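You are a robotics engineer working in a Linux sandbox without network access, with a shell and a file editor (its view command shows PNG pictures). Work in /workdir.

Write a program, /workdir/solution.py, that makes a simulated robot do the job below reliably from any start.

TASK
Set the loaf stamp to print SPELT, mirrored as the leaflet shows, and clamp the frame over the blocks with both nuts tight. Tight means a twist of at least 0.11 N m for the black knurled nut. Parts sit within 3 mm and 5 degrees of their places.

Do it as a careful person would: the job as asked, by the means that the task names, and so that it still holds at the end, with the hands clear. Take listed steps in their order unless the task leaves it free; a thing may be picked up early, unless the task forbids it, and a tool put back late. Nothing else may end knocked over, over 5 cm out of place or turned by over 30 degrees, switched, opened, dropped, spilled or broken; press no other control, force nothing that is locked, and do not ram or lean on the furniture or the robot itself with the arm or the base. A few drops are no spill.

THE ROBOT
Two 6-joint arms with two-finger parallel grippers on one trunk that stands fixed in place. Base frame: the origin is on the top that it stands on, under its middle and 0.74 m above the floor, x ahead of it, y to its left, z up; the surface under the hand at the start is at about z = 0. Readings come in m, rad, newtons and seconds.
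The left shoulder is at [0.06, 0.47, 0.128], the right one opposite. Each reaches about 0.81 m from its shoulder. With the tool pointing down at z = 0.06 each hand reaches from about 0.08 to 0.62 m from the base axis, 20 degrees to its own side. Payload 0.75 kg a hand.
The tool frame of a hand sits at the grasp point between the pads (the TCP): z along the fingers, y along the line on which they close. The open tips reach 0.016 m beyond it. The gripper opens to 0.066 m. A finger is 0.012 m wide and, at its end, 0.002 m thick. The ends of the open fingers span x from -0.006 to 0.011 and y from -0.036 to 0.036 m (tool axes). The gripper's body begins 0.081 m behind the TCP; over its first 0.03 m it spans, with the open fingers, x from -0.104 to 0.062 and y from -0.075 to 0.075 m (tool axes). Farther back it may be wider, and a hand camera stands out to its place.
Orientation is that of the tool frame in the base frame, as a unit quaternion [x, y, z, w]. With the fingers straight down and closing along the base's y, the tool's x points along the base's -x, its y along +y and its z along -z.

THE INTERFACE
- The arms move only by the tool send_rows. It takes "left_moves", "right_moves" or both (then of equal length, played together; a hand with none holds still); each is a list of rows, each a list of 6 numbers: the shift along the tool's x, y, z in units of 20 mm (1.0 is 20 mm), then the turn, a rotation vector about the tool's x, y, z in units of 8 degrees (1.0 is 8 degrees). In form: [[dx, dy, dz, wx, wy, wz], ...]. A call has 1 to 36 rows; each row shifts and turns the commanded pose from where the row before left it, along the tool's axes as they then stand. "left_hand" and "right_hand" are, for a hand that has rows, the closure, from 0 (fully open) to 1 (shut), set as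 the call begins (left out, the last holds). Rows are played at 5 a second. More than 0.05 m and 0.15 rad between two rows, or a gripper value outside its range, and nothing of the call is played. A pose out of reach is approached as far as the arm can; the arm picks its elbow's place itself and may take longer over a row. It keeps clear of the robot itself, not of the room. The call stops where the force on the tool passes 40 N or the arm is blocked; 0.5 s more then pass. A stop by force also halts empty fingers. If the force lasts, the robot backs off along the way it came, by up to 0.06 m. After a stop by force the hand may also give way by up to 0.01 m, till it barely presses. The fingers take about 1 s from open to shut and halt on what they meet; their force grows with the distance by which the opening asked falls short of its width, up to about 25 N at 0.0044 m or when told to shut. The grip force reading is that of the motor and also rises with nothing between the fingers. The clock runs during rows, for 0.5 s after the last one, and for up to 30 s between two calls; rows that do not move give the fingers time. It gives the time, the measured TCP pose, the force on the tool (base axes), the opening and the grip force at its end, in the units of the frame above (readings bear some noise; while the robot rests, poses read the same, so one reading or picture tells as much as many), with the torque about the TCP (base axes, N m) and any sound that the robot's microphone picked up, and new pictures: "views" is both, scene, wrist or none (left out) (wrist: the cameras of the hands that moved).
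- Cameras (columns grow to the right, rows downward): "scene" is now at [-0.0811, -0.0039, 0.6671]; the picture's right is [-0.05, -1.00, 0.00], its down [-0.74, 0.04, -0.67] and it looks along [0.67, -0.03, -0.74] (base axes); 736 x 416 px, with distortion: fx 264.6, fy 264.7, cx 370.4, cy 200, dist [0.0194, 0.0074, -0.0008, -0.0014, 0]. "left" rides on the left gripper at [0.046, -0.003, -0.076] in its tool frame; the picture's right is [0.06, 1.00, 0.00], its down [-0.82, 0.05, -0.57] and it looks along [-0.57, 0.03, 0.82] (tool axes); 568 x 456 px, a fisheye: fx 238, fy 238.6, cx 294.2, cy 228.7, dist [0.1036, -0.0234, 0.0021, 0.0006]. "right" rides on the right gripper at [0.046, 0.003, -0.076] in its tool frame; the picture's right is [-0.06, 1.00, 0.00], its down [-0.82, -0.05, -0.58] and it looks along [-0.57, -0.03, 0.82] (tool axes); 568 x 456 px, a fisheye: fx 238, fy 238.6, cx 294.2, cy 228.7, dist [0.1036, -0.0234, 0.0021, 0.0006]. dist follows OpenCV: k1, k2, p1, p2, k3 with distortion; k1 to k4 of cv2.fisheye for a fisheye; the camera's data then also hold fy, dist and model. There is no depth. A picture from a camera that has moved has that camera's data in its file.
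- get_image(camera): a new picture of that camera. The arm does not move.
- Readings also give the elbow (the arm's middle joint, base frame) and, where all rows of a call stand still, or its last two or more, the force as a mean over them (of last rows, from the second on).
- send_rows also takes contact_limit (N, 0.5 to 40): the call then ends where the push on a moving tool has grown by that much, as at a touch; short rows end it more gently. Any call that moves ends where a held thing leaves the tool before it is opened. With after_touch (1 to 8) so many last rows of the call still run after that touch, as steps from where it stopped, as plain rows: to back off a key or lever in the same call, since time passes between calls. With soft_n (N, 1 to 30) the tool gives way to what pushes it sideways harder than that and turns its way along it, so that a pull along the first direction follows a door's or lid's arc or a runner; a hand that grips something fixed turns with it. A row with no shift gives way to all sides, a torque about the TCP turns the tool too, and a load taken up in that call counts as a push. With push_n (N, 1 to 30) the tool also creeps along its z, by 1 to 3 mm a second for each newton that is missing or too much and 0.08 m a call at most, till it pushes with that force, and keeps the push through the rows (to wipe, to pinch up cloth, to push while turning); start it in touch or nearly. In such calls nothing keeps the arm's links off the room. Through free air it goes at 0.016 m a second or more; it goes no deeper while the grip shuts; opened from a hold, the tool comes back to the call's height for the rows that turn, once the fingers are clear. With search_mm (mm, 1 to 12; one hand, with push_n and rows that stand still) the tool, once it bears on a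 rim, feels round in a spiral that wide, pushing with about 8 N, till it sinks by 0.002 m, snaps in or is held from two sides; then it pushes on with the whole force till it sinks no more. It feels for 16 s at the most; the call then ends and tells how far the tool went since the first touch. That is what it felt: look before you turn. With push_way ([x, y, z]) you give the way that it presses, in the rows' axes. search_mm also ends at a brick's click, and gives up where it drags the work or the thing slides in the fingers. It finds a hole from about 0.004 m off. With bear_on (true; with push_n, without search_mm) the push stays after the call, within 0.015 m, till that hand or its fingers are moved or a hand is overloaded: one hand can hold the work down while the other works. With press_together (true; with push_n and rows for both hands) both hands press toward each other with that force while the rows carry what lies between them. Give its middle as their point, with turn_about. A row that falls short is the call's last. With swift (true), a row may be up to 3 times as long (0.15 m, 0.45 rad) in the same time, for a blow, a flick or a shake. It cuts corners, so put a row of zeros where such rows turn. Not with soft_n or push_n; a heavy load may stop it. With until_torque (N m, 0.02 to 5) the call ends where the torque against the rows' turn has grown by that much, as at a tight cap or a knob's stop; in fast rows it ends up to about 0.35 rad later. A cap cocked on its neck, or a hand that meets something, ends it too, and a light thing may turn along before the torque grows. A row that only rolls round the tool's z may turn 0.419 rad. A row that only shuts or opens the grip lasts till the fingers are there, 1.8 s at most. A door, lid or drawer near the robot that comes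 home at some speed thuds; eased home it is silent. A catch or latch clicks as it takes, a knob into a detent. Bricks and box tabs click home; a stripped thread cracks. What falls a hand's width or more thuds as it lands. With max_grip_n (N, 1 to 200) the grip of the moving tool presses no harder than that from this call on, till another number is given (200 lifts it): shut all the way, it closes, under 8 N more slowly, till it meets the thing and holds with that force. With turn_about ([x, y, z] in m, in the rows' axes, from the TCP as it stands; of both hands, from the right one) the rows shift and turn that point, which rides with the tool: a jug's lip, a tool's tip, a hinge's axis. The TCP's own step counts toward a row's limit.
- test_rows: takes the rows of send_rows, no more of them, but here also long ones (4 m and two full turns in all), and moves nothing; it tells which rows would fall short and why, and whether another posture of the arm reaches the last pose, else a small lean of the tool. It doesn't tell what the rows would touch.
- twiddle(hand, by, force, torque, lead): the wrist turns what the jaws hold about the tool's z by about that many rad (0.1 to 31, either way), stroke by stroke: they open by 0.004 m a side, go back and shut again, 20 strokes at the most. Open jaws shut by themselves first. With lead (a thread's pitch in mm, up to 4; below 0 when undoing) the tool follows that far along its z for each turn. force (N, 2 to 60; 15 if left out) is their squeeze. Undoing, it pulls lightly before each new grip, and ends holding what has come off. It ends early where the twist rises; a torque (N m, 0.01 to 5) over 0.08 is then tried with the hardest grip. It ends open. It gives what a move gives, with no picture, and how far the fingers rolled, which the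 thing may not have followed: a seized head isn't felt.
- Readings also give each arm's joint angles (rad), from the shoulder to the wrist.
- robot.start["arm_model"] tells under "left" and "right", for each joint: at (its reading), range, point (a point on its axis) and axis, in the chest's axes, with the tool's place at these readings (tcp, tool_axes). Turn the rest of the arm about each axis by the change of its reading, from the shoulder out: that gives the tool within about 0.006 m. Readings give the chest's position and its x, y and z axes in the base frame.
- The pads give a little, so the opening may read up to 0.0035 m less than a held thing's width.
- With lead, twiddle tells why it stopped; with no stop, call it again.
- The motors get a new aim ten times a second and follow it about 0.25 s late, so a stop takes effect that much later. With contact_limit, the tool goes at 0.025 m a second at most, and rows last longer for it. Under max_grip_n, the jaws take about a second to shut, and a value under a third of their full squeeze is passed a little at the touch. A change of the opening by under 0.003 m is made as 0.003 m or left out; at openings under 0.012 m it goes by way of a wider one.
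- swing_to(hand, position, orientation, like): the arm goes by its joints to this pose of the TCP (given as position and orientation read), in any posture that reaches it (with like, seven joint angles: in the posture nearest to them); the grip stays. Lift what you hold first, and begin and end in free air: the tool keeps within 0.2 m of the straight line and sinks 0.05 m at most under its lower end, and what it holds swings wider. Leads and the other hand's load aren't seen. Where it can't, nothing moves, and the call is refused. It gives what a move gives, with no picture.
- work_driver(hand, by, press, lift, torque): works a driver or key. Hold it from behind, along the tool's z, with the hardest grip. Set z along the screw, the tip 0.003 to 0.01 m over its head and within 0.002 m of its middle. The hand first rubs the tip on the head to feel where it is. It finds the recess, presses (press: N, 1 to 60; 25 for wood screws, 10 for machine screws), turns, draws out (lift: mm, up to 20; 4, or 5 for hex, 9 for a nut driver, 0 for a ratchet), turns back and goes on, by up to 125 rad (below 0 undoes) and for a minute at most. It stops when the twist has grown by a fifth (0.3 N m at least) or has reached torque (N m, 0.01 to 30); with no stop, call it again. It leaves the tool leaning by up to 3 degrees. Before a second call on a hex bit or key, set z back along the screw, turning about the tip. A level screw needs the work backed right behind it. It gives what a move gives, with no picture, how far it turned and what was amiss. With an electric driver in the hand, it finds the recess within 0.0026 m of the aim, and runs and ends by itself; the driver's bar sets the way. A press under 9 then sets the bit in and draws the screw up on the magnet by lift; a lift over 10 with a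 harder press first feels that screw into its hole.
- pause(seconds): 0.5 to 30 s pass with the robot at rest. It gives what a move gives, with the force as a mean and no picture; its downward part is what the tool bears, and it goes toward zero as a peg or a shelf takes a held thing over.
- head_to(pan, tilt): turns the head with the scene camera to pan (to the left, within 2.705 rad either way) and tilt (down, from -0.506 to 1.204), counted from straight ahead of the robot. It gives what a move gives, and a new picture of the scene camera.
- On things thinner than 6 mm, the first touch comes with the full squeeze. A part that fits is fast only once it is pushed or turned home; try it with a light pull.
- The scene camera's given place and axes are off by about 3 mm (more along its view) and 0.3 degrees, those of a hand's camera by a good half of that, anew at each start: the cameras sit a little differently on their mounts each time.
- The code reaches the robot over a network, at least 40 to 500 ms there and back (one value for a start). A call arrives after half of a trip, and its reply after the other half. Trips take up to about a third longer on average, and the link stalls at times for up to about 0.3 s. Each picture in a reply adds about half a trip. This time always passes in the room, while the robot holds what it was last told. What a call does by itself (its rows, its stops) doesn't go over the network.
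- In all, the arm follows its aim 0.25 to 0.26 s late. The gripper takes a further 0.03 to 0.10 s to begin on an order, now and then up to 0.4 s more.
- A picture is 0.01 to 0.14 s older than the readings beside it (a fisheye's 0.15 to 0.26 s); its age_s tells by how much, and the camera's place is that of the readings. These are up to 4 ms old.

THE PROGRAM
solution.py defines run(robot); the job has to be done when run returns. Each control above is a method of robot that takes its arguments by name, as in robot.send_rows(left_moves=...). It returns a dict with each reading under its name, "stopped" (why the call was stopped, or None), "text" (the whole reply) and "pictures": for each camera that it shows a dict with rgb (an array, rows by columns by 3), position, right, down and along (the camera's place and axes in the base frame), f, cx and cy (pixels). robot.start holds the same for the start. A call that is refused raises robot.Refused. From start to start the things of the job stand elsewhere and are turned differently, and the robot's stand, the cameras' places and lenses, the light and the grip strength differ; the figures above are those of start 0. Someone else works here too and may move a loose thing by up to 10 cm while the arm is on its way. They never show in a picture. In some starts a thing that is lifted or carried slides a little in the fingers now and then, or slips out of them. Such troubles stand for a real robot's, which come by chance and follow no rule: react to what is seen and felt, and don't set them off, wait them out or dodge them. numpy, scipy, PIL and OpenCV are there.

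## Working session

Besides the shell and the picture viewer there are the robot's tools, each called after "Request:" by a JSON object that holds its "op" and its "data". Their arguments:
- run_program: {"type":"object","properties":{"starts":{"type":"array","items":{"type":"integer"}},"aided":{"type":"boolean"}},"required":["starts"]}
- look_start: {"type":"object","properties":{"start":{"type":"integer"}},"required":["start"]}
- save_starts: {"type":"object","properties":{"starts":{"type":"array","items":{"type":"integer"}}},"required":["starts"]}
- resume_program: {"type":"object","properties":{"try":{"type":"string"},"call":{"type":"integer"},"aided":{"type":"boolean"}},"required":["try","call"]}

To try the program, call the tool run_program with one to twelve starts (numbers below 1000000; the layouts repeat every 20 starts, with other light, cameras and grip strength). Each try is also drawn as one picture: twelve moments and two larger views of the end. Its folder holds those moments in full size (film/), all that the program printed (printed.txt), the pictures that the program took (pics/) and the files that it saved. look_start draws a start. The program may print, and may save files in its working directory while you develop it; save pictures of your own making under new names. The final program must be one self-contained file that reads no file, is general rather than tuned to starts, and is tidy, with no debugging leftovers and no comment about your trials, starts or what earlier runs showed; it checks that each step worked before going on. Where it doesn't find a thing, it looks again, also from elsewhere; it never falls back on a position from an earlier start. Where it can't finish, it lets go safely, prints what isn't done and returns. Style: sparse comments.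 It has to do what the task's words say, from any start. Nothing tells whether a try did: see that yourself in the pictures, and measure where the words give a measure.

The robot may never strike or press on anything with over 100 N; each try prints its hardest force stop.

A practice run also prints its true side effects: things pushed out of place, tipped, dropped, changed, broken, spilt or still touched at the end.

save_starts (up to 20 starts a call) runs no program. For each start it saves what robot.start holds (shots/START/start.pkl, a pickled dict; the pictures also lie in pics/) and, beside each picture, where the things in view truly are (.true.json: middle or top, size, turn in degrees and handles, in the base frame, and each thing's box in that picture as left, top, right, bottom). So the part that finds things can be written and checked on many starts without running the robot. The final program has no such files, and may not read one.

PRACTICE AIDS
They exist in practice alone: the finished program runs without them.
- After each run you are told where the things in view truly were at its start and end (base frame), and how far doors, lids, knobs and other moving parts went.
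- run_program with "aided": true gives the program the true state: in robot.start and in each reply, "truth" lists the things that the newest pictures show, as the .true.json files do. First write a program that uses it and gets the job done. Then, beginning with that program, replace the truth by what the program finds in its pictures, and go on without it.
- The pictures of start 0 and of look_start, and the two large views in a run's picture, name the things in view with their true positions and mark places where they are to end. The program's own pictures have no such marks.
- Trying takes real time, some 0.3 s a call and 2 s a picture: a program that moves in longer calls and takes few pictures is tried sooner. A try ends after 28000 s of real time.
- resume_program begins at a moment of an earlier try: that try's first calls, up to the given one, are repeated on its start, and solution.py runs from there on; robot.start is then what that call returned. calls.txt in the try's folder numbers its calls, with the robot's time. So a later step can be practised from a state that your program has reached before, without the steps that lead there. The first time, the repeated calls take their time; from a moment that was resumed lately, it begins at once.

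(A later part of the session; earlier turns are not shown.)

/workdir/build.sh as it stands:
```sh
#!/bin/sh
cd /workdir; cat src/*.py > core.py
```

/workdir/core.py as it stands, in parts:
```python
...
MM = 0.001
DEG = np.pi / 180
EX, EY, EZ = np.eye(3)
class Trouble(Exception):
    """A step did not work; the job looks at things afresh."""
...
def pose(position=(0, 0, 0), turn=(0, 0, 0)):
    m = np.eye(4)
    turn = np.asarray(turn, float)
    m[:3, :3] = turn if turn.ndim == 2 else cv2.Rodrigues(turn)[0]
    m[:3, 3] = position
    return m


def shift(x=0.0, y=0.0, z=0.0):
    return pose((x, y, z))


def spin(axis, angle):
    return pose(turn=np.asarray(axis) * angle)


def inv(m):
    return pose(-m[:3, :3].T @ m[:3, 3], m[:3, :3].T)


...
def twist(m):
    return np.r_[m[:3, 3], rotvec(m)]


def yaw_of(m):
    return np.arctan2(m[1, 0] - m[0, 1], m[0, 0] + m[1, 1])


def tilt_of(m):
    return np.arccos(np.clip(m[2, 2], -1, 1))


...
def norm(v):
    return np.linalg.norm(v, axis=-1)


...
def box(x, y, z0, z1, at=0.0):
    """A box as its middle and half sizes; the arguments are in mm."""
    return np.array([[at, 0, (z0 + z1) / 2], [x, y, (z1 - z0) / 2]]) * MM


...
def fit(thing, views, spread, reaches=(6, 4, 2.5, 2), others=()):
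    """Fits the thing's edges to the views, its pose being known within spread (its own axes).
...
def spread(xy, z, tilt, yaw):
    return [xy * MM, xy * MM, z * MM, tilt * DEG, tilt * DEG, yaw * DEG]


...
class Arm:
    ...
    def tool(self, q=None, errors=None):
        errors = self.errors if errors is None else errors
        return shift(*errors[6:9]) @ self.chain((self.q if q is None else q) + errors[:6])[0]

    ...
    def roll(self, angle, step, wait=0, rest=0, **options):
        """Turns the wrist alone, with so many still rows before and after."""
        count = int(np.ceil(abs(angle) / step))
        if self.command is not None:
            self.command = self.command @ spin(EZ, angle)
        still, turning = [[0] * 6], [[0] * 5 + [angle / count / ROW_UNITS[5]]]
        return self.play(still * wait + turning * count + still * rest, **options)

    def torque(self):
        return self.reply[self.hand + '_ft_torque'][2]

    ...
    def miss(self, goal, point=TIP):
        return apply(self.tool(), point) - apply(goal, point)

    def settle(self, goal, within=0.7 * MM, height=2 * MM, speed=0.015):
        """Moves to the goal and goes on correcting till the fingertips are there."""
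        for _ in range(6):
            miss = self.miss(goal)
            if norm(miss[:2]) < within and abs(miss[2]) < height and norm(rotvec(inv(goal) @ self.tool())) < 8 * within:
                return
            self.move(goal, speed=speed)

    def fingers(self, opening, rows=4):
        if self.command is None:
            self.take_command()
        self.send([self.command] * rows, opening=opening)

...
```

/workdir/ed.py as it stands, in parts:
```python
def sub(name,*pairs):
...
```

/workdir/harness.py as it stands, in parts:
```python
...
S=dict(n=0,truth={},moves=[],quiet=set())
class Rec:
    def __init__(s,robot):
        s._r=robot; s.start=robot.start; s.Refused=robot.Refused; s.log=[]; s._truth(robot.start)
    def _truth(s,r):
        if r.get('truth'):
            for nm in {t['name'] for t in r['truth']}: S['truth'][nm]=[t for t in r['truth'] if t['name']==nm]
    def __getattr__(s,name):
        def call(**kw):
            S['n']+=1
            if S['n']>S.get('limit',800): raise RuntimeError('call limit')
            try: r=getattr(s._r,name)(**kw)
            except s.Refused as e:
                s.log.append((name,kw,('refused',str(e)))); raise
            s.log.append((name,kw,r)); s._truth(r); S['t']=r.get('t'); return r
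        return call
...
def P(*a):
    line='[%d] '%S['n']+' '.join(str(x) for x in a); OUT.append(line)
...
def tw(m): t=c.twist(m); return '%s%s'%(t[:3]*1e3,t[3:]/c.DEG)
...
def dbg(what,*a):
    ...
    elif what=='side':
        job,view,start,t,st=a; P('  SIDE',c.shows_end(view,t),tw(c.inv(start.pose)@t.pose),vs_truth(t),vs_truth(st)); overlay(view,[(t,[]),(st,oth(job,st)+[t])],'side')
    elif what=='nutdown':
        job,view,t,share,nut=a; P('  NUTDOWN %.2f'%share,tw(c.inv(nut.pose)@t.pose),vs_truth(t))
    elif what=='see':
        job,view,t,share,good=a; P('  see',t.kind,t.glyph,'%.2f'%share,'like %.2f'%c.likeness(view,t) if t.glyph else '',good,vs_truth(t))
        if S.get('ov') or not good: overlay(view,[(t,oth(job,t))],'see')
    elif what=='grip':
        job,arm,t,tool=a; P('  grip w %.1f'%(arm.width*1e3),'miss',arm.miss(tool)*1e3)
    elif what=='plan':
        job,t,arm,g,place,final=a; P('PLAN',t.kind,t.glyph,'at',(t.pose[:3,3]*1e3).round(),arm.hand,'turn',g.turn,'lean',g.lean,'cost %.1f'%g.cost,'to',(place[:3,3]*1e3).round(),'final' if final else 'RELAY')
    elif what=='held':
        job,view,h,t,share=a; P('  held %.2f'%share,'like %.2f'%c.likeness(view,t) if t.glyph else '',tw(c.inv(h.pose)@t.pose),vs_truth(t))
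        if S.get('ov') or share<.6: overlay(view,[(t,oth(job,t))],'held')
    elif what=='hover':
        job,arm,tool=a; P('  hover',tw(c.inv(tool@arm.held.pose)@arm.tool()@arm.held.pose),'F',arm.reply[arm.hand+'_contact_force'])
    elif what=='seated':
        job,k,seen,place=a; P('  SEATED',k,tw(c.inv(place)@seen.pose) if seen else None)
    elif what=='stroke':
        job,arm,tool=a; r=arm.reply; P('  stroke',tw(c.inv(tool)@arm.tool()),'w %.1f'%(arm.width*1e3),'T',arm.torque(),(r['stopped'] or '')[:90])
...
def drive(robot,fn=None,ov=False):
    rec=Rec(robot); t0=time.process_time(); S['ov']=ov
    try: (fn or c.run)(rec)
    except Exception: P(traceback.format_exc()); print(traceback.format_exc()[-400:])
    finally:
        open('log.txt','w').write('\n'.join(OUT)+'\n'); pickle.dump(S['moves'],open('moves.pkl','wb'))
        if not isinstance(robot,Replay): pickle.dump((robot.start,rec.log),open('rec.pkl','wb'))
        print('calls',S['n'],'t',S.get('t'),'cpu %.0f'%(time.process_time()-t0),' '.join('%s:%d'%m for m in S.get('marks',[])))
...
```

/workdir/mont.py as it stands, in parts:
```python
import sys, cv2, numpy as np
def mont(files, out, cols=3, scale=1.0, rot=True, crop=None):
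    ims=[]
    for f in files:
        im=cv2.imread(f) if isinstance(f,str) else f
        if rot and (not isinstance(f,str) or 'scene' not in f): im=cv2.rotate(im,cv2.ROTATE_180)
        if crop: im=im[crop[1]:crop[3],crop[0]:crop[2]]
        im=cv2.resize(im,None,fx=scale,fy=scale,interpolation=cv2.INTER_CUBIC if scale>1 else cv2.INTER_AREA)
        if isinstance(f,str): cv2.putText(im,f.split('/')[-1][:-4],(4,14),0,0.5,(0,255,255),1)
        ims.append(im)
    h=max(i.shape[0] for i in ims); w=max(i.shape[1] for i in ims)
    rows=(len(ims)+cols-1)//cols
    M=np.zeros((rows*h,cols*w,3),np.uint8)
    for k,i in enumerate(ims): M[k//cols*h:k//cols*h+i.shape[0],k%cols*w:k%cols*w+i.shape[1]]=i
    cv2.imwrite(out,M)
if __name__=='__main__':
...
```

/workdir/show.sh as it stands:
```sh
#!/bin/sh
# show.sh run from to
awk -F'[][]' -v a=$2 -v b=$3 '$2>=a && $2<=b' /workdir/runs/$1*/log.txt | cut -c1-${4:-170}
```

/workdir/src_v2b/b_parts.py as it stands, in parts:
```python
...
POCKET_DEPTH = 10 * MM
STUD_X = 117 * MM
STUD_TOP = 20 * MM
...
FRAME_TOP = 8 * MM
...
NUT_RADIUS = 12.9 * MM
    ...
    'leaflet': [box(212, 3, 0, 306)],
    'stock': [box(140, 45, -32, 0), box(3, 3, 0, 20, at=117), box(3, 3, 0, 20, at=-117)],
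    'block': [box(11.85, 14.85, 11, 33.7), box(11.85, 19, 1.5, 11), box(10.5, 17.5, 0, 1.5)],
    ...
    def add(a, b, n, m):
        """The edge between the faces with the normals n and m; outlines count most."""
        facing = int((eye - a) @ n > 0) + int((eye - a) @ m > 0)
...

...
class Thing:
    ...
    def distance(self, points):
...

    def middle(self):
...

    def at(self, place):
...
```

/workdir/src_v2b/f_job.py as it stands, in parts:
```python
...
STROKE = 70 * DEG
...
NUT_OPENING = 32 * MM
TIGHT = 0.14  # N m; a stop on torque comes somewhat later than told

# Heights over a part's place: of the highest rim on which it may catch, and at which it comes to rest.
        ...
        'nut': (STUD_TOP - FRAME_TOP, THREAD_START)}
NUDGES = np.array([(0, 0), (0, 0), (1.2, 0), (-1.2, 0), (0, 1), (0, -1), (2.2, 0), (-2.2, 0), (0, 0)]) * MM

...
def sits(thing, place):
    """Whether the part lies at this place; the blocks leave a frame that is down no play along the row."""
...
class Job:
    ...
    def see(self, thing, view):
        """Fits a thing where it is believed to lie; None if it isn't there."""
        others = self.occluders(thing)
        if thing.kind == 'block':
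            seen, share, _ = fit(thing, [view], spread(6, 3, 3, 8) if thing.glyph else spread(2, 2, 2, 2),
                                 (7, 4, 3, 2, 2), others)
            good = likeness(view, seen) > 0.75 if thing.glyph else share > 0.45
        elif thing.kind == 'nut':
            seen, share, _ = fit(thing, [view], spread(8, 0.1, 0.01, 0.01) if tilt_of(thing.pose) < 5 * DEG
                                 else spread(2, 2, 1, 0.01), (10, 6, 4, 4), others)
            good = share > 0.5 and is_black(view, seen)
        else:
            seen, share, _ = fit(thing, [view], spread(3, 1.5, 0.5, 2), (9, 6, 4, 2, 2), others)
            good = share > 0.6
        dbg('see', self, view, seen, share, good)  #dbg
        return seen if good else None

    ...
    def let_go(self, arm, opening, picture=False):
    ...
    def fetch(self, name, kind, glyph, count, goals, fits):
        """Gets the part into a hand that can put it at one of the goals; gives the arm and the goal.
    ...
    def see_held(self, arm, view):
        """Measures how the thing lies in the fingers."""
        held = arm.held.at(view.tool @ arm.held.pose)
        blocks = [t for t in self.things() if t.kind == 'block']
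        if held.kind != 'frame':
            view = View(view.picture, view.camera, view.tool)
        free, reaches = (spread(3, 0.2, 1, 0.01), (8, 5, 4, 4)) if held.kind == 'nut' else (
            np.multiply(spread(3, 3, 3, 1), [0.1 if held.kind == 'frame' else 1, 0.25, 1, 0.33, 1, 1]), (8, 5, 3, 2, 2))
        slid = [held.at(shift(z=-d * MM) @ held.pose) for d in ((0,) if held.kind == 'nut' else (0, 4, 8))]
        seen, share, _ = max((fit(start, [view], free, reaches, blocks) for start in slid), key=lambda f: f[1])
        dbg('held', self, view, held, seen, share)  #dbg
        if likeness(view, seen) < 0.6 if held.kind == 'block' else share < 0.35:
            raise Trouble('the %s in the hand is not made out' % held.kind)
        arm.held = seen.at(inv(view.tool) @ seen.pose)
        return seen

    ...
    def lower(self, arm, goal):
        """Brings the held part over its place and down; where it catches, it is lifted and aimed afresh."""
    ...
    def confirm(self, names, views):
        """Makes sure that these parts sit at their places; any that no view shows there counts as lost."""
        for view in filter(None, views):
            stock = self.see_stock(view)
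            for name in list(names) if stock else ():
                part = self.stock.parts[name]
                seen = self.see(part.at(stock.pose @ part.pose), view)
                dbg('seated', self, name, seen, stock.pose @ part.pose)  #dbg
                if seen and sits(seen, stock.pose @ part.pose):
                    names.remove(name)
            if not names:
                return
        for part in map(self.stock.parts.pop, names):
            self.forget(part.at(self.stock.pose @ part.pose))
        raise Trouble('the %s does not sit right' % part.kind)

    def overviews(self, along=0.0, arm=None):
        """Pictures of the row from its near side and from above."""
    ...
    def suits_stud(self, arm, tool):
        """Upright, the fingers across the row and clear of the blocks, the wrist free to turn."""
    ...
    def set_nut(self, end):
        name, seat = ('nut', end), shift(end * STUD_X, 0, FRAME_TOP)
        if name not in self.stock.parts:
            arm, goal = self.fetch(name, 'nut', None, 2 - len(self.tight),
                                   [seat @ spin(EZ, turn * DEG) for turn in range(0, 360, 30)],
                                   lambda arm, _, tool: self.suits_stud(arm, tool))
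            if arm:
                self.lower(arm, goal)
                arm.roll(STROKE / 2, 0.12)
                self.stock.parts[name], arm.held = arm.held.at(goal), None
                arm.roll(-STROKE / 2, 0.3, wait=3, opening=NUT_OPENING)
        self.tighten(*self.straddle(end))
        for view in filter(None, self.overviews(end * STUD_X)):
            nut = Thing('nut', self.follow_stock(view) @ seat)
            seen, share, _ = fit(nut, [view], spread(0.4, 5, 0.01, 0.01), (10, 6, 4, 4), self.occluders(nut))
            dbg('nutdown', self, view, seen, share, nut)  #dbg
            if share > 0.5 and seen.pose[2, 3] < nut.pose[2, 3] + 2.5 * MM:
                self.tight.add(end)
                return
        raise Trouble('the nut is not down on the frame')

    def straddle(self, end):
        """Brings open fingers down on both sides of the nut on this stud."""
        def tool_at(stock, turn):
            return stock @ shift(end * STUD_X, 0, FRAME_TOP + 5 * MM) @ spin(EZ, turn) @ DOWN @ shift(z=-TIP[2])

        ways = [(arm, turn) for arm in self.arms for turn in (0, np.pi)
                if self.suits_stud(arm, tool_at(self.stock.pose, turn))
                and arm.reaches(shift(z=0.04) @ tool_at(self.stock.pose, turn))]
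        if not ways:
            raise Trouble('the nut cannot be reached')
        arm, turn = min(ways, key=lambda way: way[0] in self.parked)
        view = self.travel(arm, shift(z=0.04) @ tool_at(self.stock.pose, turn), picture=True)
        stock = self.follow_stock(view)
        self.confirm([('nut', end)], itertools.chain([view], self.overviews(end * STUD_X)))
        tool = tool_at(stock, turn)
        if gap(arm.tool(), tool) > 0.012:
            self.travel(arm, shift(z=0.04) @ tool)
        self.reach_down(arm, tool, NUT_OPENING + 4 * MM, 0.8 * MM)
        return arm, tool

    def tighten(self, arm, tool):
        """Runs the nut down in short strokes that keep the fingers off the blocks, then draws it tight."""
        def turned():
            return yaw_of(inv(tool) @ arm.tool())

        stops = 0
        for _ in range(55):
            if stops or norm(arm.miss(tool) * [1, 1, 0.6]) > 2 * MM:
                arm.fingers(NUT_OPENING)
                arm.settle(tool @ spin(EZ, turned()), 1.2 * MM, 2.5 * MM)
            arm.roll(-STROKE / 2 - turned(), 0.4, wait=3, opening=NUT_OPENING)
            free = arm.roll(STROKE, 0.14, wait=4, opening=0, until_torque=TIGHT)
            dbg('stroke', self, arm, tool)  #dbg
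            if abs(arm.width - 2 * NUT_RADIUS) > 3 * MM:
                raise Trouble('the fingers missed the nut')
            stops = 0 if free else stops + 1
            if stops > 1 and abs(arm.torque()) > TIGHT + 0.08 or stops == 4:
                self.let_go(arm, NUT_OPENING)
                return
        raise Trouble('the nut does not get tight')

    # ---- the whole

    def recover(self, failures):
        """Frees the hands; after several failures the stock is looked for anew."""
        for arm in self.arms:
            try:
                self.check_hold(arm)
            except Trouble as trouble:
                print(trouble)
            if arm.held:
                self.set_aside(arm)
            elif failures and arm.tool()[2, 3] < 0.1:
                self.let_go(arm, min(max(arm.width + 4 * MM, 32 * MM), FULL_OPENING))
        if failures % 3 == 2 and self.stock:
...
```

```bash
cd /workdir && python3 - <<'EOF'
from ed import sub
sub('b_parts.py','STUD_X = 117 * MM','STUD_X = 116 * MM','box(3, 3, 0, 20, at=117), box(3, 3, 0, 20, at=-117)','box(3, 3, 0, 20, at=116), box(3, 3, 0, 20, at=-116)')
sub('f_job.py',
"TIGHT = 0.14  # N m; a stop on torque comes somewhat later than told\n",
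"SNUG = 0.14  # N m at which the quick strokes end\nTIGHT = 0.21  # N m over the wrist's friction, with a margin for the coarse reading\n",
("        elif thing.kind == 'nut':\n            seen, share, _ = fit(thing, [view], spread(8","            good = share > 0.5 and is_black"),
"""        elif thing.kind == 'nut':
            if tilt_of(thing.pose) > 5 * DEG:
                free = spread(2, 2, 1, 0.01)
            elif self.stock.distance(thing.middle()) < 2 * MM:
                free = spread(0.4, 5, 0.01, 0.01)
            else:
                free = spread(8, 0.1, 0.01, 0.01)
            seen, share, _ = fit(thing, [view], free, (10, 6, 4, 4), others)
""",
("        free, reaches = (spread(3, 0.2, 1, 0.01)","        seen, share, _ = max((fit(start, [view], free"),
"""        free, reaches = HELD_FITS[held.kind]
        slid = [held.at(shift(z=-d * MM) @ held.pose) for d in (0, 4, 8)]
""",
"NUDGES = np.array(","""# How a held part may lie otherwise than it was gripped, and the reaches of the fit that measures it.
HELD_FITS = {'block': (np.multiply(spread(3, 3, 3, 1), [1, 0.25, 1, 0.33, 1, 1]), (8, 5, 3, 2, 2)),
             'frame': (np.multiply(spread(3, 3, 3, 1), [0.1, 0.25, 1, 0.33, 1, 1]), (8, 5, 3, 2, 2)),
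             'nut': (spread(0.7, 3, 1, 0.01), (8, 5, 4, 4))}
NUDGES = np.array(""",
"""                if seen and sits(seen, stock.pose @ part.pose):
                    names.remove(name)
""","""                if seen and sits(seen, stock.pose @ part.pose):
                    names.remove(name)
                    if part.kind == 'nut':
                        part.pose = inv(stock.pose) @ seen.pose
""",
("        name, seat = ('nut', end), shift(end * STUD_X, 0, FRAME_TOP)","    def straddle"),
'''        name, seat = ('nut', end), shift(end * STUD_X, 0, FRAME_TOP)
        if name not in self.stock.parts:
            arm, goal = self.fetch(name, 'nut', None, 2 - len(self.tight),
                                   [seat @ spin(EZ, turn * DEG) for turn in range(0, 360, 30)],
                                   lambda arm, _, tool: self.suits_stud(arm, tool))
            if arm:
                self.lower(arm, goal)
                arm.roll(STROKE / 2, 0.12)
                self.stock.parts[name], arm.held = arm.held.at(goal), None
                arm.roll(-STROKE / 2, 0.3, wait=3, opening=NUT_OPENING)
        self.tighten(*self.straddle(end))
        if self.confirm([name], self.overviews(end * STUD_X)) > 2 * MM:
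            raise Trouble('the nut is not down on the frame')
        self.tight.add(end)

''',
"""                    names.remove(name)
                    if part.kind == 'nut':
                        part.pose = inv(stock.pose) @ seen.pose
            if not names:
                return
""","""                    names.remove(name)
                    if not names:
                        return (inv(stock.pose @ part.pose) @ seen.pose)[2, 3]
""",
'''"""Makes sure that these parts sit at their places; any that no view shows there counts as lost."""''',
'''"""Makes sure that these parts sit at their places, and gives the height of the last over its own.

        A part that no view shows there counts as lost.
        """''',
("    def tighten(self","    # ---- the whole"),
'''    def tighten(self, arm, tool):
        """Runs the nut down in short strokes that keep the fingers off the blocks, then draws it tight."""
        frictions, snug = [0.05], False
        for _ in range(55):
            if snug or norm(arm.miss(tool) * [1, 1, 0.6]) > 2 * MM:
                arm.fingers(NUT_OPENING)
                arm.settle(tool @ spin(EZ, yaw_of(inv(tool) @ arm.tool())), 1.2 * MM, 2.5 * MM)
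            arm.roll(-STROKE / 2 - yaw_of(inv(tool) @ arm.tool()), 0.4, wait=3, opening=NUT_OPENING)
            if snug and self.draw_tight(arm, np.median(frictions)):
                self.let_go(arm, NUT_OPENING)
                return
            snug = not snug and not arm.roll(STROKE, 0.14, wait=4, opening=0, until_torque=SNUG)
            dbg('stroke', self, arm, tool)  #dbg
            if abs(arm.width - 2 * NUT_RADIUS) > 3 * MM:
                raise Trouble('the fingers missed the nut')
            if not snug:
                frictions.append(arm.torque())
        raise Trouble('the nut does not get tight')

    def draw_tight(self, arm, friction):
        """One slow stroke, which ends as soon as two readings at rest show the twist."""
        arm.fingers(0)
        twists = [0.0]
        for _ in range(24):
            if not arm.roll(STROKE / 24, 0.1, rest=2):
                break
            twists.append(arm.torque() - friction)
            if np.mean(twists[-2:]) > TIGHT or twists[-1] > TIGHT + 0.1:
                dbg('twists', friction, np.round(np.array(twists) * 100))  #dbg
                return True
        dbg('twists', friction, np.round(np.array(twists) * 100))  #dbg
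        return False

''')
sub('/workdir/harness.py',
"            try: r=getattr(s._r,name)(**kw)\n","""            try: r=inject(s._r,name,kw) or getattr(s._r,name)(**kw)
""",
"class Rec:","""def inject(robot,name,kw):
    job=S.get('job')
    if not job or name!='send_rows' or not S.get('faults'): return
    for arm in job.arms:
        rows=kw.get(arm.hand+'_moves')
        if not rows or not arm.held or arm.hand+'_hand' in kw or np.abs(np.array(rows)[:,:3]).sum()<1: continue
        for f in S['faults']:
            if f['what']=='drop' and f['name'] in (arm.held.glyph,arm.held.kind) and not f.get('done'):
                f['calls']-=1
                if f['calls']>0: continue
                f['done']=True; k=int(f['at']*max(len(rows)-5,0))+1; h=arm.hand
                robot.send_rows(**{h+'_moves':rows[:k]})
                robot.send_rows(**{h+'_moves':(rows[k:k+2]+[[0]*6]*2)[:3],h+'_hand':max(0,1-(arm.width+.008)/.066)})
                r=robot.send_rows(**{h+'_moves':[[0]*6]*5,h+'_hand':1.0},views='wrist'); r['stopped']='injected drop'
                P('INJECT drop',f['name'],'row',k,'of',len(rows),r[h+'_position'],[(t['centre'],t['yaw'],t['tilt']) for t in r.get('truth',[]) if {'block':'letter-'+str(arm.held.glyph).lower() if arm.held.glyph!='ear' else 'ear'}.get(arm.held.kind,arm.held.kind) in t['name']])
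                return r
class Rec:""",
"        job,t,arm,g,place,final=a; P(","""        job,t,arm,g,place,final=a; S['job']=job
        for f in S.get('faults',[]):
            if f['what']=='stock' and f['name'] in (t.glyph,t.kind) and final and not f.get('done'): f['done']='armed'
        P(""",
"        job,arm,t,tool=a; P('  grip","""        job,arm,t,tool=a
        for f in S.get('faults',[]):
            if f.get('done')=='armed': f['done']=True; job.stock.pose=job.stock.pose@f['by']; P('INJECT stock',tw(f['by']))
        P('  grip""",
"    rec=Rec(robot); t0=","    if isinstance(robot,Replay): S['faults']=[]\n    rec=Rec(robot); t0=",
"S.get('limit',800)","S.get('limit',1100)")
EOF
grep -n "Trouble(" src/f_job.py | wc -l; ./build.sh; cat > faulty.py <<'EOF'
import sys
sys.path.insert(0,'/workdir')
import harness as H, core as c, numpy as np
def run(robot):
    g=np.random.default_rng(int(robot.start['pictures']['scene']['rgb'].sum())%100000)
    F=[dict(what='drop',name='frame',calls=g.choice([1,1,1,2]),at=g.uniform(.4,1))]
    if g.random()<.7: F+=[dict(what='drop',name=str(g.choice(['ear','S','P','E','L','T'])),calls=g.choice([1,1,2]),at=g.random())]
    if g.random()<.7: F+=[dict(what='drop',name='nut',calls=g.choice([1,1,2,3,4]),at=g.random())]
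    H.S['faults']=F
    H.drive(robot)
    for l in H.OUT:
        if 'INJECT' in l: print(l)
EOF
cp faulty.py solution.py
```

```text
19
```

Request:
{"op": "run_program", "data": {"starts": [5,6,7,9,10,17], "aided": true}}

```text
start 5: the program ran to its end; ended at 1174 s after 449 calls; force stops 0; side effects: none; picture: runs/030_start5/film.png
truly, at the start (base frame, m): walnut stamp stock middle [0.365, 0.17, 0.038], turned -90.0 degrees; letter-p block middle [0.31, 0.37, 0.031], turned -90.0 degrees; wheat-ear block middle [0.528, 0.308, 0.031], turned -90.0 degrees; letter-t block middle [0.429, 0.442, 0.03], turned 162.0 degrees; letter-l block middle [0.31, -0.03, 0.03], turned -88.0 degrees; wheat-ear block middle [0.324, -0.084, 0.031], turned -8.0 degrees; letter-s block middle [0.354, -0.186, 0.031], turned -105.0 degrees; letter-e block middle [0.431, 0.382, 0.03], turned -146.0 degrees; keeper frame middle [0.485, 0.14, 0.016], turned -90.0 degrees; black knurled nut middle [0.469, -0.202, 0.019], turned -16.0 degrees; black knurled nut middle [0.5, -0.108, 0.019], turned -90.0 degrees; letter-y block middle [0.39, -0.03, 0.031], turned -94.0 degrees; loaf stamp board middle [0.37, 0.17, 0.006], turned -90.0 degrees; loaf stamp leaflet middle [0.649, -0.045, 0.133], turned -90.0 degrees; letter-o block middle [0.31, 0.435, 0.031], turned -93.0 degrees
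truly, at the end (base frame, m): walnut stamp stock middle [0.365, 0.17, 0.038], turned -90.0 degrees; letter-p block middle [0.365, 0.142, 0.053], turned -90.0 degrees; wheat-ear block middle [0.366, 0.253, 0.053], turned -90.0 degrees; letter-t block middle [0.366, 0.225, 0.052], turned -90.0 degrees; letter-l block middle [0.366, 0.197, 0.052], turned -90.0 degrees; wheat-ear block middle [0.365, 0.086, 0.053], turned -90.0 degrees; letter-s block middle [0.365, 0.114, 0.053], turned -90.0 degrees; letter-e block middle [0.365, 0.17, 0.052], turned -90.0 degrees; keeper frame middle [0.365, 0.169, 0.048], turned -90.0 degrees; black knurled nut middle [0.365, 0.286, 0.058], turned -64.0 degrees; black knurled nut middle [0.365, 0.054, 0.058], turned -104.0 degrees; letter-o block middle [0.31, 0.435, 0.031], turned -93.0 degrees; loaf stamp board middle [0.37, 0.17, 0.006], turned -90.0 degrees; napkin middle [0.548, -0.466, 0.026], its own corners [[0.475, -0.394, 0.001], [0.531, -0.517, 0.001], [0.5, -0.558, 0.01], [0.69, -0.4, 0.003]], 23% lying open; letter-y block middle [0.39, -0.03, 0.031], turned -94.0 degrees
the left arm stopped: injected drop
the block slipped from the fingers
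the left arm stopped: injected drop
the frame slipped from the fingers
The stamp is set and clamped.
calls 445 t 1174.3 cpu 73 10:28 9:44 8:69 7:99 6:113 5:128 4:160 3:174 2:210 1:329 0:444
[142] INJECT drop L row 5 of 18 [0.3287, 0.045, 0.1211] [([0.317, -0.002, 0.03], -88.0, 0)]
[186] INJECT drop frame row 10 of 16 [0.3634, 0.1643, 0.1016] [([0.365, 0.173, 0.07], -90.0, 1)]

start 6: the program ran to its end; ended at 1044 s after 391 calls; force stops 0; side effects: none; picture: runs/030_start6/film.png
truly, at the start (base frame, m): walnut stamp stock middle [0.365, 0.07, 0.038], turned -90.0 degrees; letter-p block middle [0.31, 0.27, 0.031], turned -90.0 degrees; wheat-ear block middle [0.474, 0.215, 0.031], turned 45.0 degrees; letter-t block middle [0.523, 0.341, 0.03], turned -166.0 degrees; letter-l block middle [0.31, -0.13, 0.03], turned -88.0 degrees; wheat-ear block middle [0.323, -0.261, 0.031], turned -143.0 degrees; letter-s block middle [0.368, -0.204, 0.031], turned -132.0 degrees; letter-e block middle [0.527, 0.219, 0.03], turned 177.0 degrees; keeper frame middle [0.485, 0.04, 0.016], turned -90.0 degrees; black knurled nut middle [0.411, -0.299, 0.019], turned -116.0 degrees; black knurled nut middle [0.508, -0.173, 0.019], turned 171.0 degrees; letter-y block middle [0.39, -0.13, 0.031], turned -94.0 degrees; loaf stamp board middle [0.37, 0.07, 0.006], turned -90.0 degrees; letter-o block middle [0.31, 0.335, 0.031], turned -93.0 degrees; loaf stamp leaflet middle [0.645, -0.17, 0.133], turned -90.0 degrees
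truly, at the end (base frame, m): walnut stamp stock middle [0.364, 0.069, 0.038], turned -91.0 degrees; letter-p block middle [0.363, 0.041, 0.053], turned -91.0 degrees; wheat-ear block middle [0.364, 0.152, 0.053], turned -91.0 degrees; letter-t block middle [0.364, 0.124, 0.052], turned -91.0 degrees; letter-l block middle [0.364, 0.096, 0.052], turned -91.0 degrees; wheat-ear block middle [0.363, -0.015, 0.053], turned -91.0 degrees; letter-s block middle [0.363, 0.013, 0.053], turned -91.0 degrees; letter-e block middle [0.364, 0.068, 0.052], turned -91.0 degrees; keeper frame middle [0.364, 0.068, 0.048], turned -90.0 degrees; black knurled nut middle [0.365, 0.185, 0.058], turned -123.0 degrees; black knurled nut middle [0.363, -0.047, 0.058], turned 152.0 degrees; letter-o block middle [0.31, 0.335, 0.031], turned -93.0 degrees; letter-y block middle [0.39, -0.13, 0.031], turned -94.0 degrees; loaf stamp board middle [0.37, 0.07, 0.006], turned -90.0 degrees; napkin middle [0.548, -0.566, 0.026], its own corners [[0.475, -0.494, 0.001], [0.531, -0.617, 0.001], [0.5, -0.658, 0.01], [0.69, -0.5, 0.003]], 23% lying open; dark trug handle middle [0.425, 0.69, 0.008], turned -90.0 degrees
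the left arm stopped: injected drop
the block slipped from the fingers
the left arm stopped: injected drop
the frame slipped from the fingers
the right arm stopped: injected drop
The stamp is set and clamped.
calls 385 t 1044.4 cpu 63 10:29 9:52 8:64 7:75 6:86 5:101 4:122 3:135 2:168 1:282 0:384
[37] INJECT drop ear row 11 of 29 [0.4215, 0.1781, 0.1226] [([0.433, 0.191, 0.031], -5.0, 0), ([0.323, -0.261, 0.031], -143.0, 0)]
[145] INJECT drop frame row 1 of 6 [0.3621, 0.0675, 0.0943] [([0.366, 0.07, 0.048], -90.0, 0)]
[179] INJECT drop nut row 1 of 5 [0.3639, -0.0456, 0.0856] [([0.365, 0.07, 0.038], -90.0, 0), ([0.411, -0.299, 0.019], -116.0, 0), ([0.365, -0.046, 0.064], 169.0, 0)]

start 7: the program ran to its end; ended at 516 s after 161 calls; force stops 0; side effects: none; picture: runs/030_start7/film.png
truly, at the start (base frame, m): walnut stamp stock middle [0.365, 0.07, 0.038], turned -90.0 degrees; letter-p block middle [0.31, 0.27, 0.031], turned -90.0 degrees; wheat-ear block middle [0.435, 0.246, 0.031], turned -168.0 degrees; letter-t block middle [0.509, 0.287, 0.03], turned 122.0 degrees; letter-l block middle [0.31, -0.13, 0.03], turned -88.0 degrees; wheat-ear block middle [0.329, -0.198, 0.031], turned -169.0 degrees; letter-s block middle [0.443, -0.189, 0.031], turned -27.0 degrees; letter-e block middle [0.483, 0.381, 0.03], turned -140.0 degrees; keeper frame middle [0.485, 0.04, 0.016], turned -90.0 degrees; black knurled nut middle [0.385, -0.277, 0.019], turned 148.0 degrees; black knurled nut middle [0.44, -0.292, 0.019], turned 97.0 degrees; letter-y block middle [0.39, -0.13, 0.031], turned -94.0 degrees; loaf stamp board middle [0.37, 0.07, 0.006], turned -90.0 degrees; letter-o block middle [0.31, 0.335, 0.031], turned -93.0 degrees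; loaf stamp leaflet middle [0.648, -0.171, 0.133], turned -90.0 degrees
truly, at the end (base frame, m): walnut stamp stock middle [0.365, 0.07, 0.038], turned -90.0 degrees; letter-p block middle [0.365, 0.042, 0.053], turned -90.0 degrees; wheat-ear block middle [0.365, 0.154, 0.053], turned -90.0 degrees; letter-t block middle [0.365, 0.126, 0.052], turned -90.0 degrees; letter-l block middle [0.365, 0.098, 0.052], turned -90.0 degrees; wheat-ear block middle [0.365, -0.014, 0.053], turned -90.0 degrees; letter-s block middle [0.365, 0.014, 0.053], turned -90.0 degrees; letter-e block middle [0.365, 0.07, 0.052], turned -90.0 degrees; keeper frame middle [0.443, 0.052, 0.016], turned -91.0 degrees; black knurled nut middle [0.385, -0.277, 0.019], turned 148.0 degrees; black knurled nut middle [0.44, -0.292, 0.019], turned 97.0 degrees; letter-o block middle [0.31, 0.335, 0.031], turned -93.0 degrees; letter-y block middle [0.39, -0.13, 0.031], turned -94.0 degrees; loaf stamp board middle [0.37, 0.07, 0.006], turned -90.0 degrees; napkin middle [0.548, -0.566, 0.026], its own corners [[0.475, -0.494, 0.001], [0.531, -0.617, 0.001], [0.5, -0.658, 0.01], [0.69, -0.5, 0.003]], 23% lying open; dark trug handle middle [0.425, 0.69, 0.008], turned -90.0 degrees
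the left arm stopped: injected drop
the left arm stopped: injected drop
the frame slipped from the fingers
the frame cannot be reached
the frame cannot be reached
the frame cannot be reached
the frame cannot be reached
the frame cannot be reached
the frame cannot be reached
the frame cannot be reached
the frame cannot be reached
the frame cannot be reached
Not done: the frame, the first nut, the second nut
calls 157 t 515.9 cpu 66 10:28 9:48 8:59 7:72 6:82 5:93 4:112 3:123
[34] INJECT drop ear row 2 of 8 [0.3667, 0.1548, 0.0798] [([0.365, 0.154, 0.053], -90.0, 0), ([0.329, -0.198, 0.031], -169.0, 0)]
[135] INJECT drop frame row 7 of 16 [0.3877, 0.0712, 0.1186] [([0.443, 0.052, 0.016], -91.0, 0)]

start 9: the program ran to its end; ended at 3324 s after 644 calls; force stops 0; side effects: none; picture: runs/030_start9/film.png
truly, at the start (base frame, m): walnut stamp stock middle [0.365, 0.07, 0.038], turned -90.0 degrees; letter-p block middle [0.31, 0.27, 0.031], turned -90.0 degrees; wheat-ear block middle [0.434, 0.254, 0.031], turned 155.0 degrees; letter-t block middle [0.524, 0.261, 0.03], turned 21.0 degrees; letter-l block middle [0.31, -0.13, 0.03], turned -88.0 degrees; wheat-ear block middle [0.313, -0.286, 0.031], turned -164.0 degrees; letter-s block middle [0.359, -0.262, 0.031], turned -168.0 degrees; letter-e block middle [0.38, 0.393, 0.03], turned -17.0 degrees; keeper frame middle [0.485, 0.04, 0.016], turned -90.0 degrees; black knurled nut middle [0.403, -0.184, 0.019], turned -55.0 degrees; black knurled nut middle [0.514, -0.229, 0.019], turned 148.0 degrees; letter-y block middle [0.39, -0.13, 0.031], turned -94.0 degrees; loaf stamp board middle [0.37, 0.07, 0.006], turned -90.0 degrees; letter-o block middle [0.31, 0.335, 0.031],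 turned -93.0 degrees; loaf stamp leaflet middle [0.645, -0.17, 0.133], turned -90.0 degrees
truly, at the end (base frame, m): walnut stamp stock middle [0.365, 0.07, 0.038], turned -90.0 degrees; letter-p block middle [0.365, 0.042, 0.053], turned -90.0 degrees; wheat-ear block middle [0.365, 0.154, 0.053], turned -90.0 degrees; letter-t block middle [0.365, 0.126, 0.052], turned -90.0 degrees; letter-l block middle [0.365, 0.098, 0.052], turned -90.0 degrees; wheat-ear block middle [0.365, -0.014, 0.053], turned -90.0 degrees; letter-s block middle [0.365, 0.014, 0.053], turned -90.0 degrees; letter-e block middle [0.365, 0.07, 0.052], turned -90.0 degrees; keeper frame middle [0.365, 0.07, 0.048], turned -90.0 degrees; black knurled nut middle [0.403, -0.184, 0.019], turned -55.0 degrees; black knurled nut middle [0.514, -0.229, 0.019], turned 148.0 degrees; letter-o block middle [0.31, 0.335, 0.031], turned -93.0 degrees; letter-y block middle [0.39, -0.13, 0.031], turned -94.0 degrees; loaf stamp board middle [0.37, 0.07, 0.006], turned -90.0 degrees; napkin middle [0.548, -0.566, 0.026], its own corners [[0.475, -0.494, 0.001], [0.531, -0.617, 0.001], [0.5, -0.658, 0.01], [0.69, -0.5, 0.003]], 23% lying open; dark trug handle middle [0.425, 0.69, 0.008], turned -90.0 degrees
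the left arm stopped: stopped in row 6 (left hand): the held thing left the tool; the commanded pose is now the measured one
the block slipped from the fingers
the left arm stopped: injected drop
the frame slipped from the fingers
the frame is not in sight
the frame is not in sight
the frame is not in sight
the frame is not in sight
the frame is not in sight
the frame is not in sight
the frame is not in sight
the frame is not in sight
the frame is not in sight
Not done: the frame, the first nut, the second nut
calls 642 t 3323.5 cpu 1164 10:29 9:65 8:79 7:95 6:107 5:126 4:151 3:165
[172] INJECT drop frame row 1 of 6 [0.3643, 0.0744, 0.0894] [([0.365, 0.07, 0.048], -90.0, 0)]

start 10: the program ran to its end; ended at 1196 s after 388 calls; force stops 0; side effects: none; picture: runs/030_start10/film.png
truly, at the start (base frame, m): walnut stamp stock middle [0.366, 0.061, 0.038], turned -90.0 degrees; letter-p block middle [0.31, 0.27, 0.031], turned -90.0 degrees; wheat-ear block middle [0.536, 0.296, 0.031], turned -95.0 degrees; letter-t block middle [0.447, 0.338, 0.03], turned 173.0 degrees; letter-l block middle [0.31, -0.13, 0.03], turned -88.0 degrees; wheat-ear block middle [0.31, -0.195, 0.031], turned 88.0 degrees; letter-s block middle [0.474, -0.23, 0.031], turned -175.0 degrees; letter-e block middle [0.498, 0.204, 0.03], turned 73.0 degrees; keeper frame middle [0.485, 0.04, 0.016], turned -90.0 degrees; black knurled nut middle [0.493, -0.294, 0.019], turned 129.0 degrees; black knurled nut middle [0.423, -0.239, 0.019], turned -67.0 degrees; loaf stamp board middle [0.37, 0.07, 0.006], turned -90.0 degrees; letter-y block middle [0.39, -0.13, 0.031], turned -94.0 degrees; letter-o block middle [0.31, 0.335, 0.031], turned -93.0 degrees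; loaf stamp leaflet middle [0.645, -0.17, 0.133], turned -90.0 degrees
truly, at the end (base frame, m): walnut stamp stock middle [0.367, 0.06, 0.038], turned -91.0 degrees; letter-p block middle [0.366, 0.032, 0.053], turned -91.0 degrees; wheat-ear block middle [0.367, 0.144, 0.053], turned -91.0 degrees; letter-t block middle [0.367, 0.116, 0.052], turned -91.0 degrees; letter-l block middle [0.367, 0.088, 0.052], turned -91.0 degrees; wheat-ear block middle [0.366, -0.024, 0.053], turned -91.0 degrees; letter-s block middle [0.366, 0.004, 0.053], turned -91.0 degrees; letter-e block middle [0.366, 0.06, 0.052], turned -91.0 degrees; keeper frame middle [0.366, 0.059, 0.048], turned -91.0 degrees; black knurled nut middle [0.368, 0.176, 0.058], turned 115.0 degrees; black knurled nut middle [0.365, -0.056, 0.058], turned -99.0 degrees; letter-o block middle [0.31, 0.335, 0.031], turned -93.0 degrees; letter-y block middle [0.39, -0.13, 0.031], turned -94.0 degrees; loaf stamp board middle [0.37, 0.07, 0.006], turned -90.0 degrees; napkin middle [0.548, -0.566, 0.026], its own corners [[0.475, -0.494, 0.001], [0.531, -0.617, 0.001], [0.5, -0.658, 0.01], [0.69, -0.5, 0.003]], 23% lying open; dark trug handle middle [0.425, 0.69, 0.008], turned -90.0 degrees
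the left arm stopped: injected drop
the block slipped from the fingers
the block is not where it was
the left arm stopped: injected drop
the frame slipped from the fingers
the left arm stopped: stopped in row 6 (left hand): the held thing left the tool; the commanded pose is now the measured one
the frame slipped from the fingers
The stamp is set and clamped.
calls 384 t 1195.7 cpu 102 10:29 9:43 8:60 7:71 6:90 5:106 4:127 3:140 2:185 1:281 0:383
[77] INJECT drop P row 5 of 19 [0.3311, 0.1985, 0.1242] [([0.317, 0.244, 0.031], -90.0, 0)]
[147] INJECT drop frame row 5 of 16 [0.4431, 0.0609, 0.1254] [([0.486, 0.04, 0.016], -90.0, 0)]

start 17: the program ran to its end; ended at 1316 s after 382 calls; force stops 0; side effects: none; picture: runs/030_start17/film.png
truly, at the start (base frame, m): walnut stamp stock middle [0.365, 0.07, 0.038], turned -90.0 degrees; letter-p block middle [0.31, 0.27, 0.031], turned -90.0 degrees; wheat-ear block middle [0.536, 0.253, 0.031], turned 117.0 degrees; letter-t block middle [0.37, 0.267, 0.03], turned 83.0 degrees; letter-l block middle [0.31, -0.13, 0.03], turned -88.0 degrees; wheat-ear block middle [0.307, -0.256, 0.031], turned -143.0 degrees; letter-s block middle [0.458, -0.132, 0.031], turned -162.0 degrees; letter-e block middle [0.45, 0.3, 0.03], turned 125.0 degrees; keeper frame middle [0.485, 0.04, 0.016], turned -90.0 degrees; black knurled nut middle [0.414, -0.246, 0.019], turned 53.0 degrees; black knurled nut middle [0.509, -0.178, 0.019], turned 148.0 degrees; letter-y block middle [0.39, -0.13, 0.031], turned -94.0 degrees; loaf stamp board middle [0.37, 0.07, 0.006], turned -90.0 degrees; letter-o block middle [0.31, 0.335, 0.031], turned -93.0 degrees; loaf stamp leaflet middle [0.645, -0.17, 0.133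], turned -90.0 degrees
truly, at the end (base frame, m): walnut stamp stock middle [0.365, 0.07, 0.038], turned -90.0 degrees; letter-p block middle [0.365, 0.042, 0.053], turned -90.0 degrees; wheat-ear block middle [0.365, 0.154, 0.053], turned -90.0 degrees; letter-t block middle [0.365, 0.126, 0.052], turned -90.0 degrees; letter-l block middle [0.365, 0.098, 0.052], turned -90.0 degrees; wheat-ear block middle [0.365, -0.013, 0.053], turned -90.0 degrees; letter-s block middle [0.365, 0.015, 0.053], turned -90.0 degrees; letter-e block middle [0.365, 0.07, 0.052], turned -90.0 degrees; keeper frame middle [0.366, 0.07, 0.048], turned -90.0 degrees; black knurled nut middle [0.365, 0.186, 0.058], turned 31.0 degrees; black knurled nut middle [0.365, -0.046, 0.058], turned 132.0 degrees; letter-o block middle [0.31, 0.335, 0.031], turned -93.0 degrees; letter-y block middle [0.39, -0.13, 0.031], turned -94.0 degrees; loaf stamp board middle [0.37, 0.07, 0.006], turned -90.0 degrees; napkin middle [0.548, -0.566, 0.026], its own corners [[0.475, -0.494, 0.001], [0.531, -0.618, 0.001], [0.5, -0.659, 0.01], [0.69, -0.5, 0.003]], 23% lying open; dark trug handle middle [0.425, 0.69, 0.008], turned -90.0 degrees
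the block is not where it was
the left arm stopped: injected drop
the block is not where it was
the left arm stopped: injected drop
the frame slipped from the fingers
The stamp is set and clamped.
calls 378 t 1315.9 cpu 99 10:29 9:41 8:54 7:67 6:122 5:136 4:158 3:172 2:185 1:275 0:377
[98] INJECT drop P row 2 of 8 [0.3678, 0.0466, 0.0846] [([0.365, 0.042, 0.058], -91.0, 20)]
[179] INJECT drop frame row 11 of 16 [0.3646, 0.075, 0.1061] [([0.366, 0.07, 0.048], -90.0, 0)]
```

```bash
cd /workdir; ./show.sh 030_start9 165 240 170 | grep -v SEATED | grep -v "see block" | head -70; grep -h twists runs/030*/log.txt
```

```text
[165]   stock 0.96 426 [0.5 0.1 0. ][ 0.1 -0.1 -0.1] walnut sta d[-2.2  2.7  0. ] yaw 0.2 tilt 0.2/0
[165] checkpoint 3
[166]   stock 0.81 655 [1.  0.4 0. ][0.3 0.1 0.1] walnut sta d[-1.8  2.2  0. ] yaw 0.4 tilt 0.3/0
[166] PLAN frame None at [483.  43.  12.] left turn 0 lean -15 cost 0.0 to [363.  73.  44.] final
[167]   see frame None 1.00  True keeper fra d[-1.4  3.7 -1.5] yaw 0.4 tilt 0.5/0
[170]   grip w 53.7 miss [0.6 0.4 0.3]
[171]   held 0.81  [ 0.1 -0.   1. ][-0.1 -0.3  0. ] keeper fra d[-1.4  2.7  0.2] yaw 0.4 tilt 0.5/0
[171]   stock 0.93 493 [ 0.4  0.7 -0.5][0.2 0.4 0.1] walnut sta d[-1.6  2.7 -0.5] yaw 0.4 tilt 0.4/0
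[172] INJECT drop frame row 1 of 6 [0.3643, 0.0744, 0.0894] [([0.365, 0.07, 0.048], -90.0, 0)]
[172] PRINT the left arm stopped: injected drop
[172] PRINT the frame slipped from the fingers
[176] spots []
[180]   EXAMINED frame [363.  72.  65.] 4 None
[203] spots [(0.09, array([534.,  11.,  30.])), (0.14, array([608.,  39.,  30.]))]
[208]   EXAMINED frame [608.  39.  30.] 4 None
[212]   EXAMINED frame [534.  11.  30.] 4 None
[278] twists 0.03 [ 0. 16. 21. 22.]
[380] twists 0.04 [ 0. 18. 25.]
[272] twists 0.03 [ 0. 12. 19. 29.]
[374] twists 0.05 [ 0. 15. 11. 12. 12. 21. 20. 29.]
[326] twists 0.04 [ 0. 17. 22. 23.]
[441] twists 0.03 [ 0. 14. 21. 25.]
[279] twists 0.02 [ 0. 18. 19. 21. 15. 19. 25.]
[381] twists 0.03 [ 0. 20. 26.]
```

```bash
cd /workdir && cat ex.py; cat exall.sh; ls runs/030_start9/ex | head -5
```

```text
import sys,pickle,glob,cv2,numpy as np,time,re
import harness as H, core as c
from mont import mont
def load(f):
    kind,point,vs,board,others,truth=pickle.load(open(f,'rb'))
    H.S['truth']=truth
    return kind,point,[c.View(*v) for v in vs],board,others
def show(fs,out='/tmp/m.png',scale=.62,things=None):
    ims=[]
    for k,f in enumerate(fs):
        kind,point,views,board,others=load(f)
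        row=[v.picture['rgb'][...,::-1].copy() for v in views]; blank=[row[0]*0]*(4-len(row))
        for im,v in zip(row,views):
            if things and things[k]:
                t=things[k]; e=t.edges(c.apply(c.inv(t.pose),v.camera[:3,3]),False)
                for p in v.project(c.apply(t.pose,e[:,:3])): cv2.circle(im,(int(p[0]),int(p[1])),1,(0,255,0),-1)
        ims+=row+blank+[cv2.applyColorMap(np.uint8((c.colour_votes(v,kind,board)+1)*127),cv2.COLORMAP_JET) for v in views]+blank
    mont(ims,out,4,scale)
def judge(t,stock):
    T=[x for nm,l in H.S['truth'].items() if t.kind in nm for x in l]
    off=stock.pose[:3,3]-H.S['truth']['walnut stamp stock'][0]['centre']; off[2]=0
    m=c.apply(t.pose,c.EZ*{'block':.0187,'nut':.0065,'frame':.004}[t.kind])-off
    x=min(T,key=lambda x:np.linalg.norm(x['centre']-m)); tl=c.tilt_of(t.pose)/c.DEG; xt=x['tilt'] if t.kind=='block' else min(x['tilt'],180-x['tilt'])
    d=(m-x['centre'])*1e3; yw=(c.yaw_of(t.pose)/c.DEG-x['yaw']+90)%180-90
    y2=(np.degrees(np.arctan2(t.pose[1,0],t.pose[0,0]))-x['yaw']+90)%180-90
    ok=c.norm(d)<6 and abs(tl-xt)<7 and (t.kind=='nut' or xt>60 and abs(t.pose[2,0])>.7 or abs(y2)<7)
    return ok,'%s d%s yaw %.0f tilt %.0f/%s'%(x['name'][:9],d.round(),y2,tl,xt)
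def test(f,n=4):
    kind,point,views,board,others=load(f); t0=time.time(); hyp=[]
    stock=[o for o in others if o.kind=='stock'][0]
    c.dbg=lambda w,views,t,*a:hyp.append((t,a))
    t=c.spot_stray(views,kind,point,board,others)
    J=[judge(h[0],stock) for h in hyp]; good=[i for i,j in enumerate(J) if j[0]]
    r=judge(t,stock) if t else (False,'None')
    a=[h[1] for h in hyp if t and c.norm(h[0].middle()-t.middle())<1e-9]
    out=['%s %s %d %.0fs %s %s %s %s | true at %s %s'%(re.sub(r'runs/0|start|/ex|\.pkl','',f),kind,len(views),time.time()-t0,'OK ' if r[0] else 'BAD',t and t.glyph,r[1],' '.join('%.2f'%x for x in a[0]) if a else '',good[:3],' '.join('%.2f'%x for x in hyp[good[0]][1]) if good and not r[0] else '')]
    for h,j in list(zip(hyp,J))[:n]: out.append('    '+' '.join('%.2f'%x for x in h[1])+' '+str(j))
    return '\n'.join(out),t
def _t(a): return test(*a)
if __name__=='__main__':
    if sys.argv[1]=='show': show(sys.argv[2:])
    else:
        from multiprocessing import Pool
        cv2.setNumThreads(0)
        with Pool(2) as p: R=p.map(_t,[(f,int(sys.argv[1])) for f in sys.argv[2:]],1)
        print('\n'.join(r[0] for r in R))
        if len(R)<=2: show(sys.argv[2:],things=[r[1] for r in R])
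#!/bin/bash
cd /workdir; ./build.sh; export OMP_NUM_THREADS=1 OPENBLAS_NUM_THREADS=1
python3 ex.py 0 $(ls runs/025_*/ex/*.pkl | grep -v 17/ex/144) runs/024_start0/ex/164.pkl runs/024_start11/ex/{127,154,275,288}.pkl runs/024_start15/ex/224.pkl runs/024_start13/ex/026.pkl > /tmp/exall.txt; grep -c ' OK ' /tmp/exall.txt; grep BAD /tmp/exall.txt
029.pkl
042.pkl
180.pkl
208.pkl
212.pkl
```

```bash
cd /workdir && OMP_NUM_THREADS=1 python3 ex.py 6 runs/030_start9/ex/180.pkl runs/030_start6/ex/1[45]*.pkl
```

```text
30_9/180 frame 4 29s BAD None None  | true at [] 
    0.62 0.21 0.00 (np.False_, 'keeper fr d[176. -76.  54.] yaw 0 tilt 57/0')
    0.53 0.00 0.00 (np.False_, 'keeper fr d[165. -69.  62.] yaw 3 tilt 20/0')
    0.53 0.00 0.00 (np.False_, 'keeper fr d[  72. -174.   67.] yaw 87 tilt 12/0')
    0.51 0.00 0.00 (np.False_, 'keeper fr d[164. -70.  58.] yaw 2 tilt 22/0')
    0.50 0.00 0.00 (np.False_, 'keeper fr d[169. -69.  67.] yaw 0 tilt 3/0')
    0.50 0.21 0.00 (np.False_, 'keeper fr d[162. -60.  73.] yaw 0 tilt 18/0')
30_6/153 frame 4 12s OK  None keeper fr d[ 1. -0. -0.] yaw -0 tilt 2/0 0.53 0.94 0.00 | true at [0] 
    0.53 0.94 0.00 (np.True_, 'keeper fr d[ 1. -0. -0.] yaw -0 tilt 2/0')
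    0.53 0.00 0.00 (np.False_, 'keeper fr d[  67. -172.   61.] yaw 90 tilt 37/0')
    0.49 0.00 0.00 (np.False_, 'keeper fr d[171. -60.  53.] yaw 2 tilt 43/0')
    0.46 0.20 0.00 (np.False_, 'keeper fr d[158. -67.  74.] yaw 4 tilt 14/0')
    0.46 0.00 0.00 (np.False_, 'keeper fr d[174. -68.  46.] yaw -2 tilt 14/0')
    0.46 0.00 0.00 (np.False_, 'keeper fr d[169. -60.  53.] yaw 0 tilt 26/0')
```

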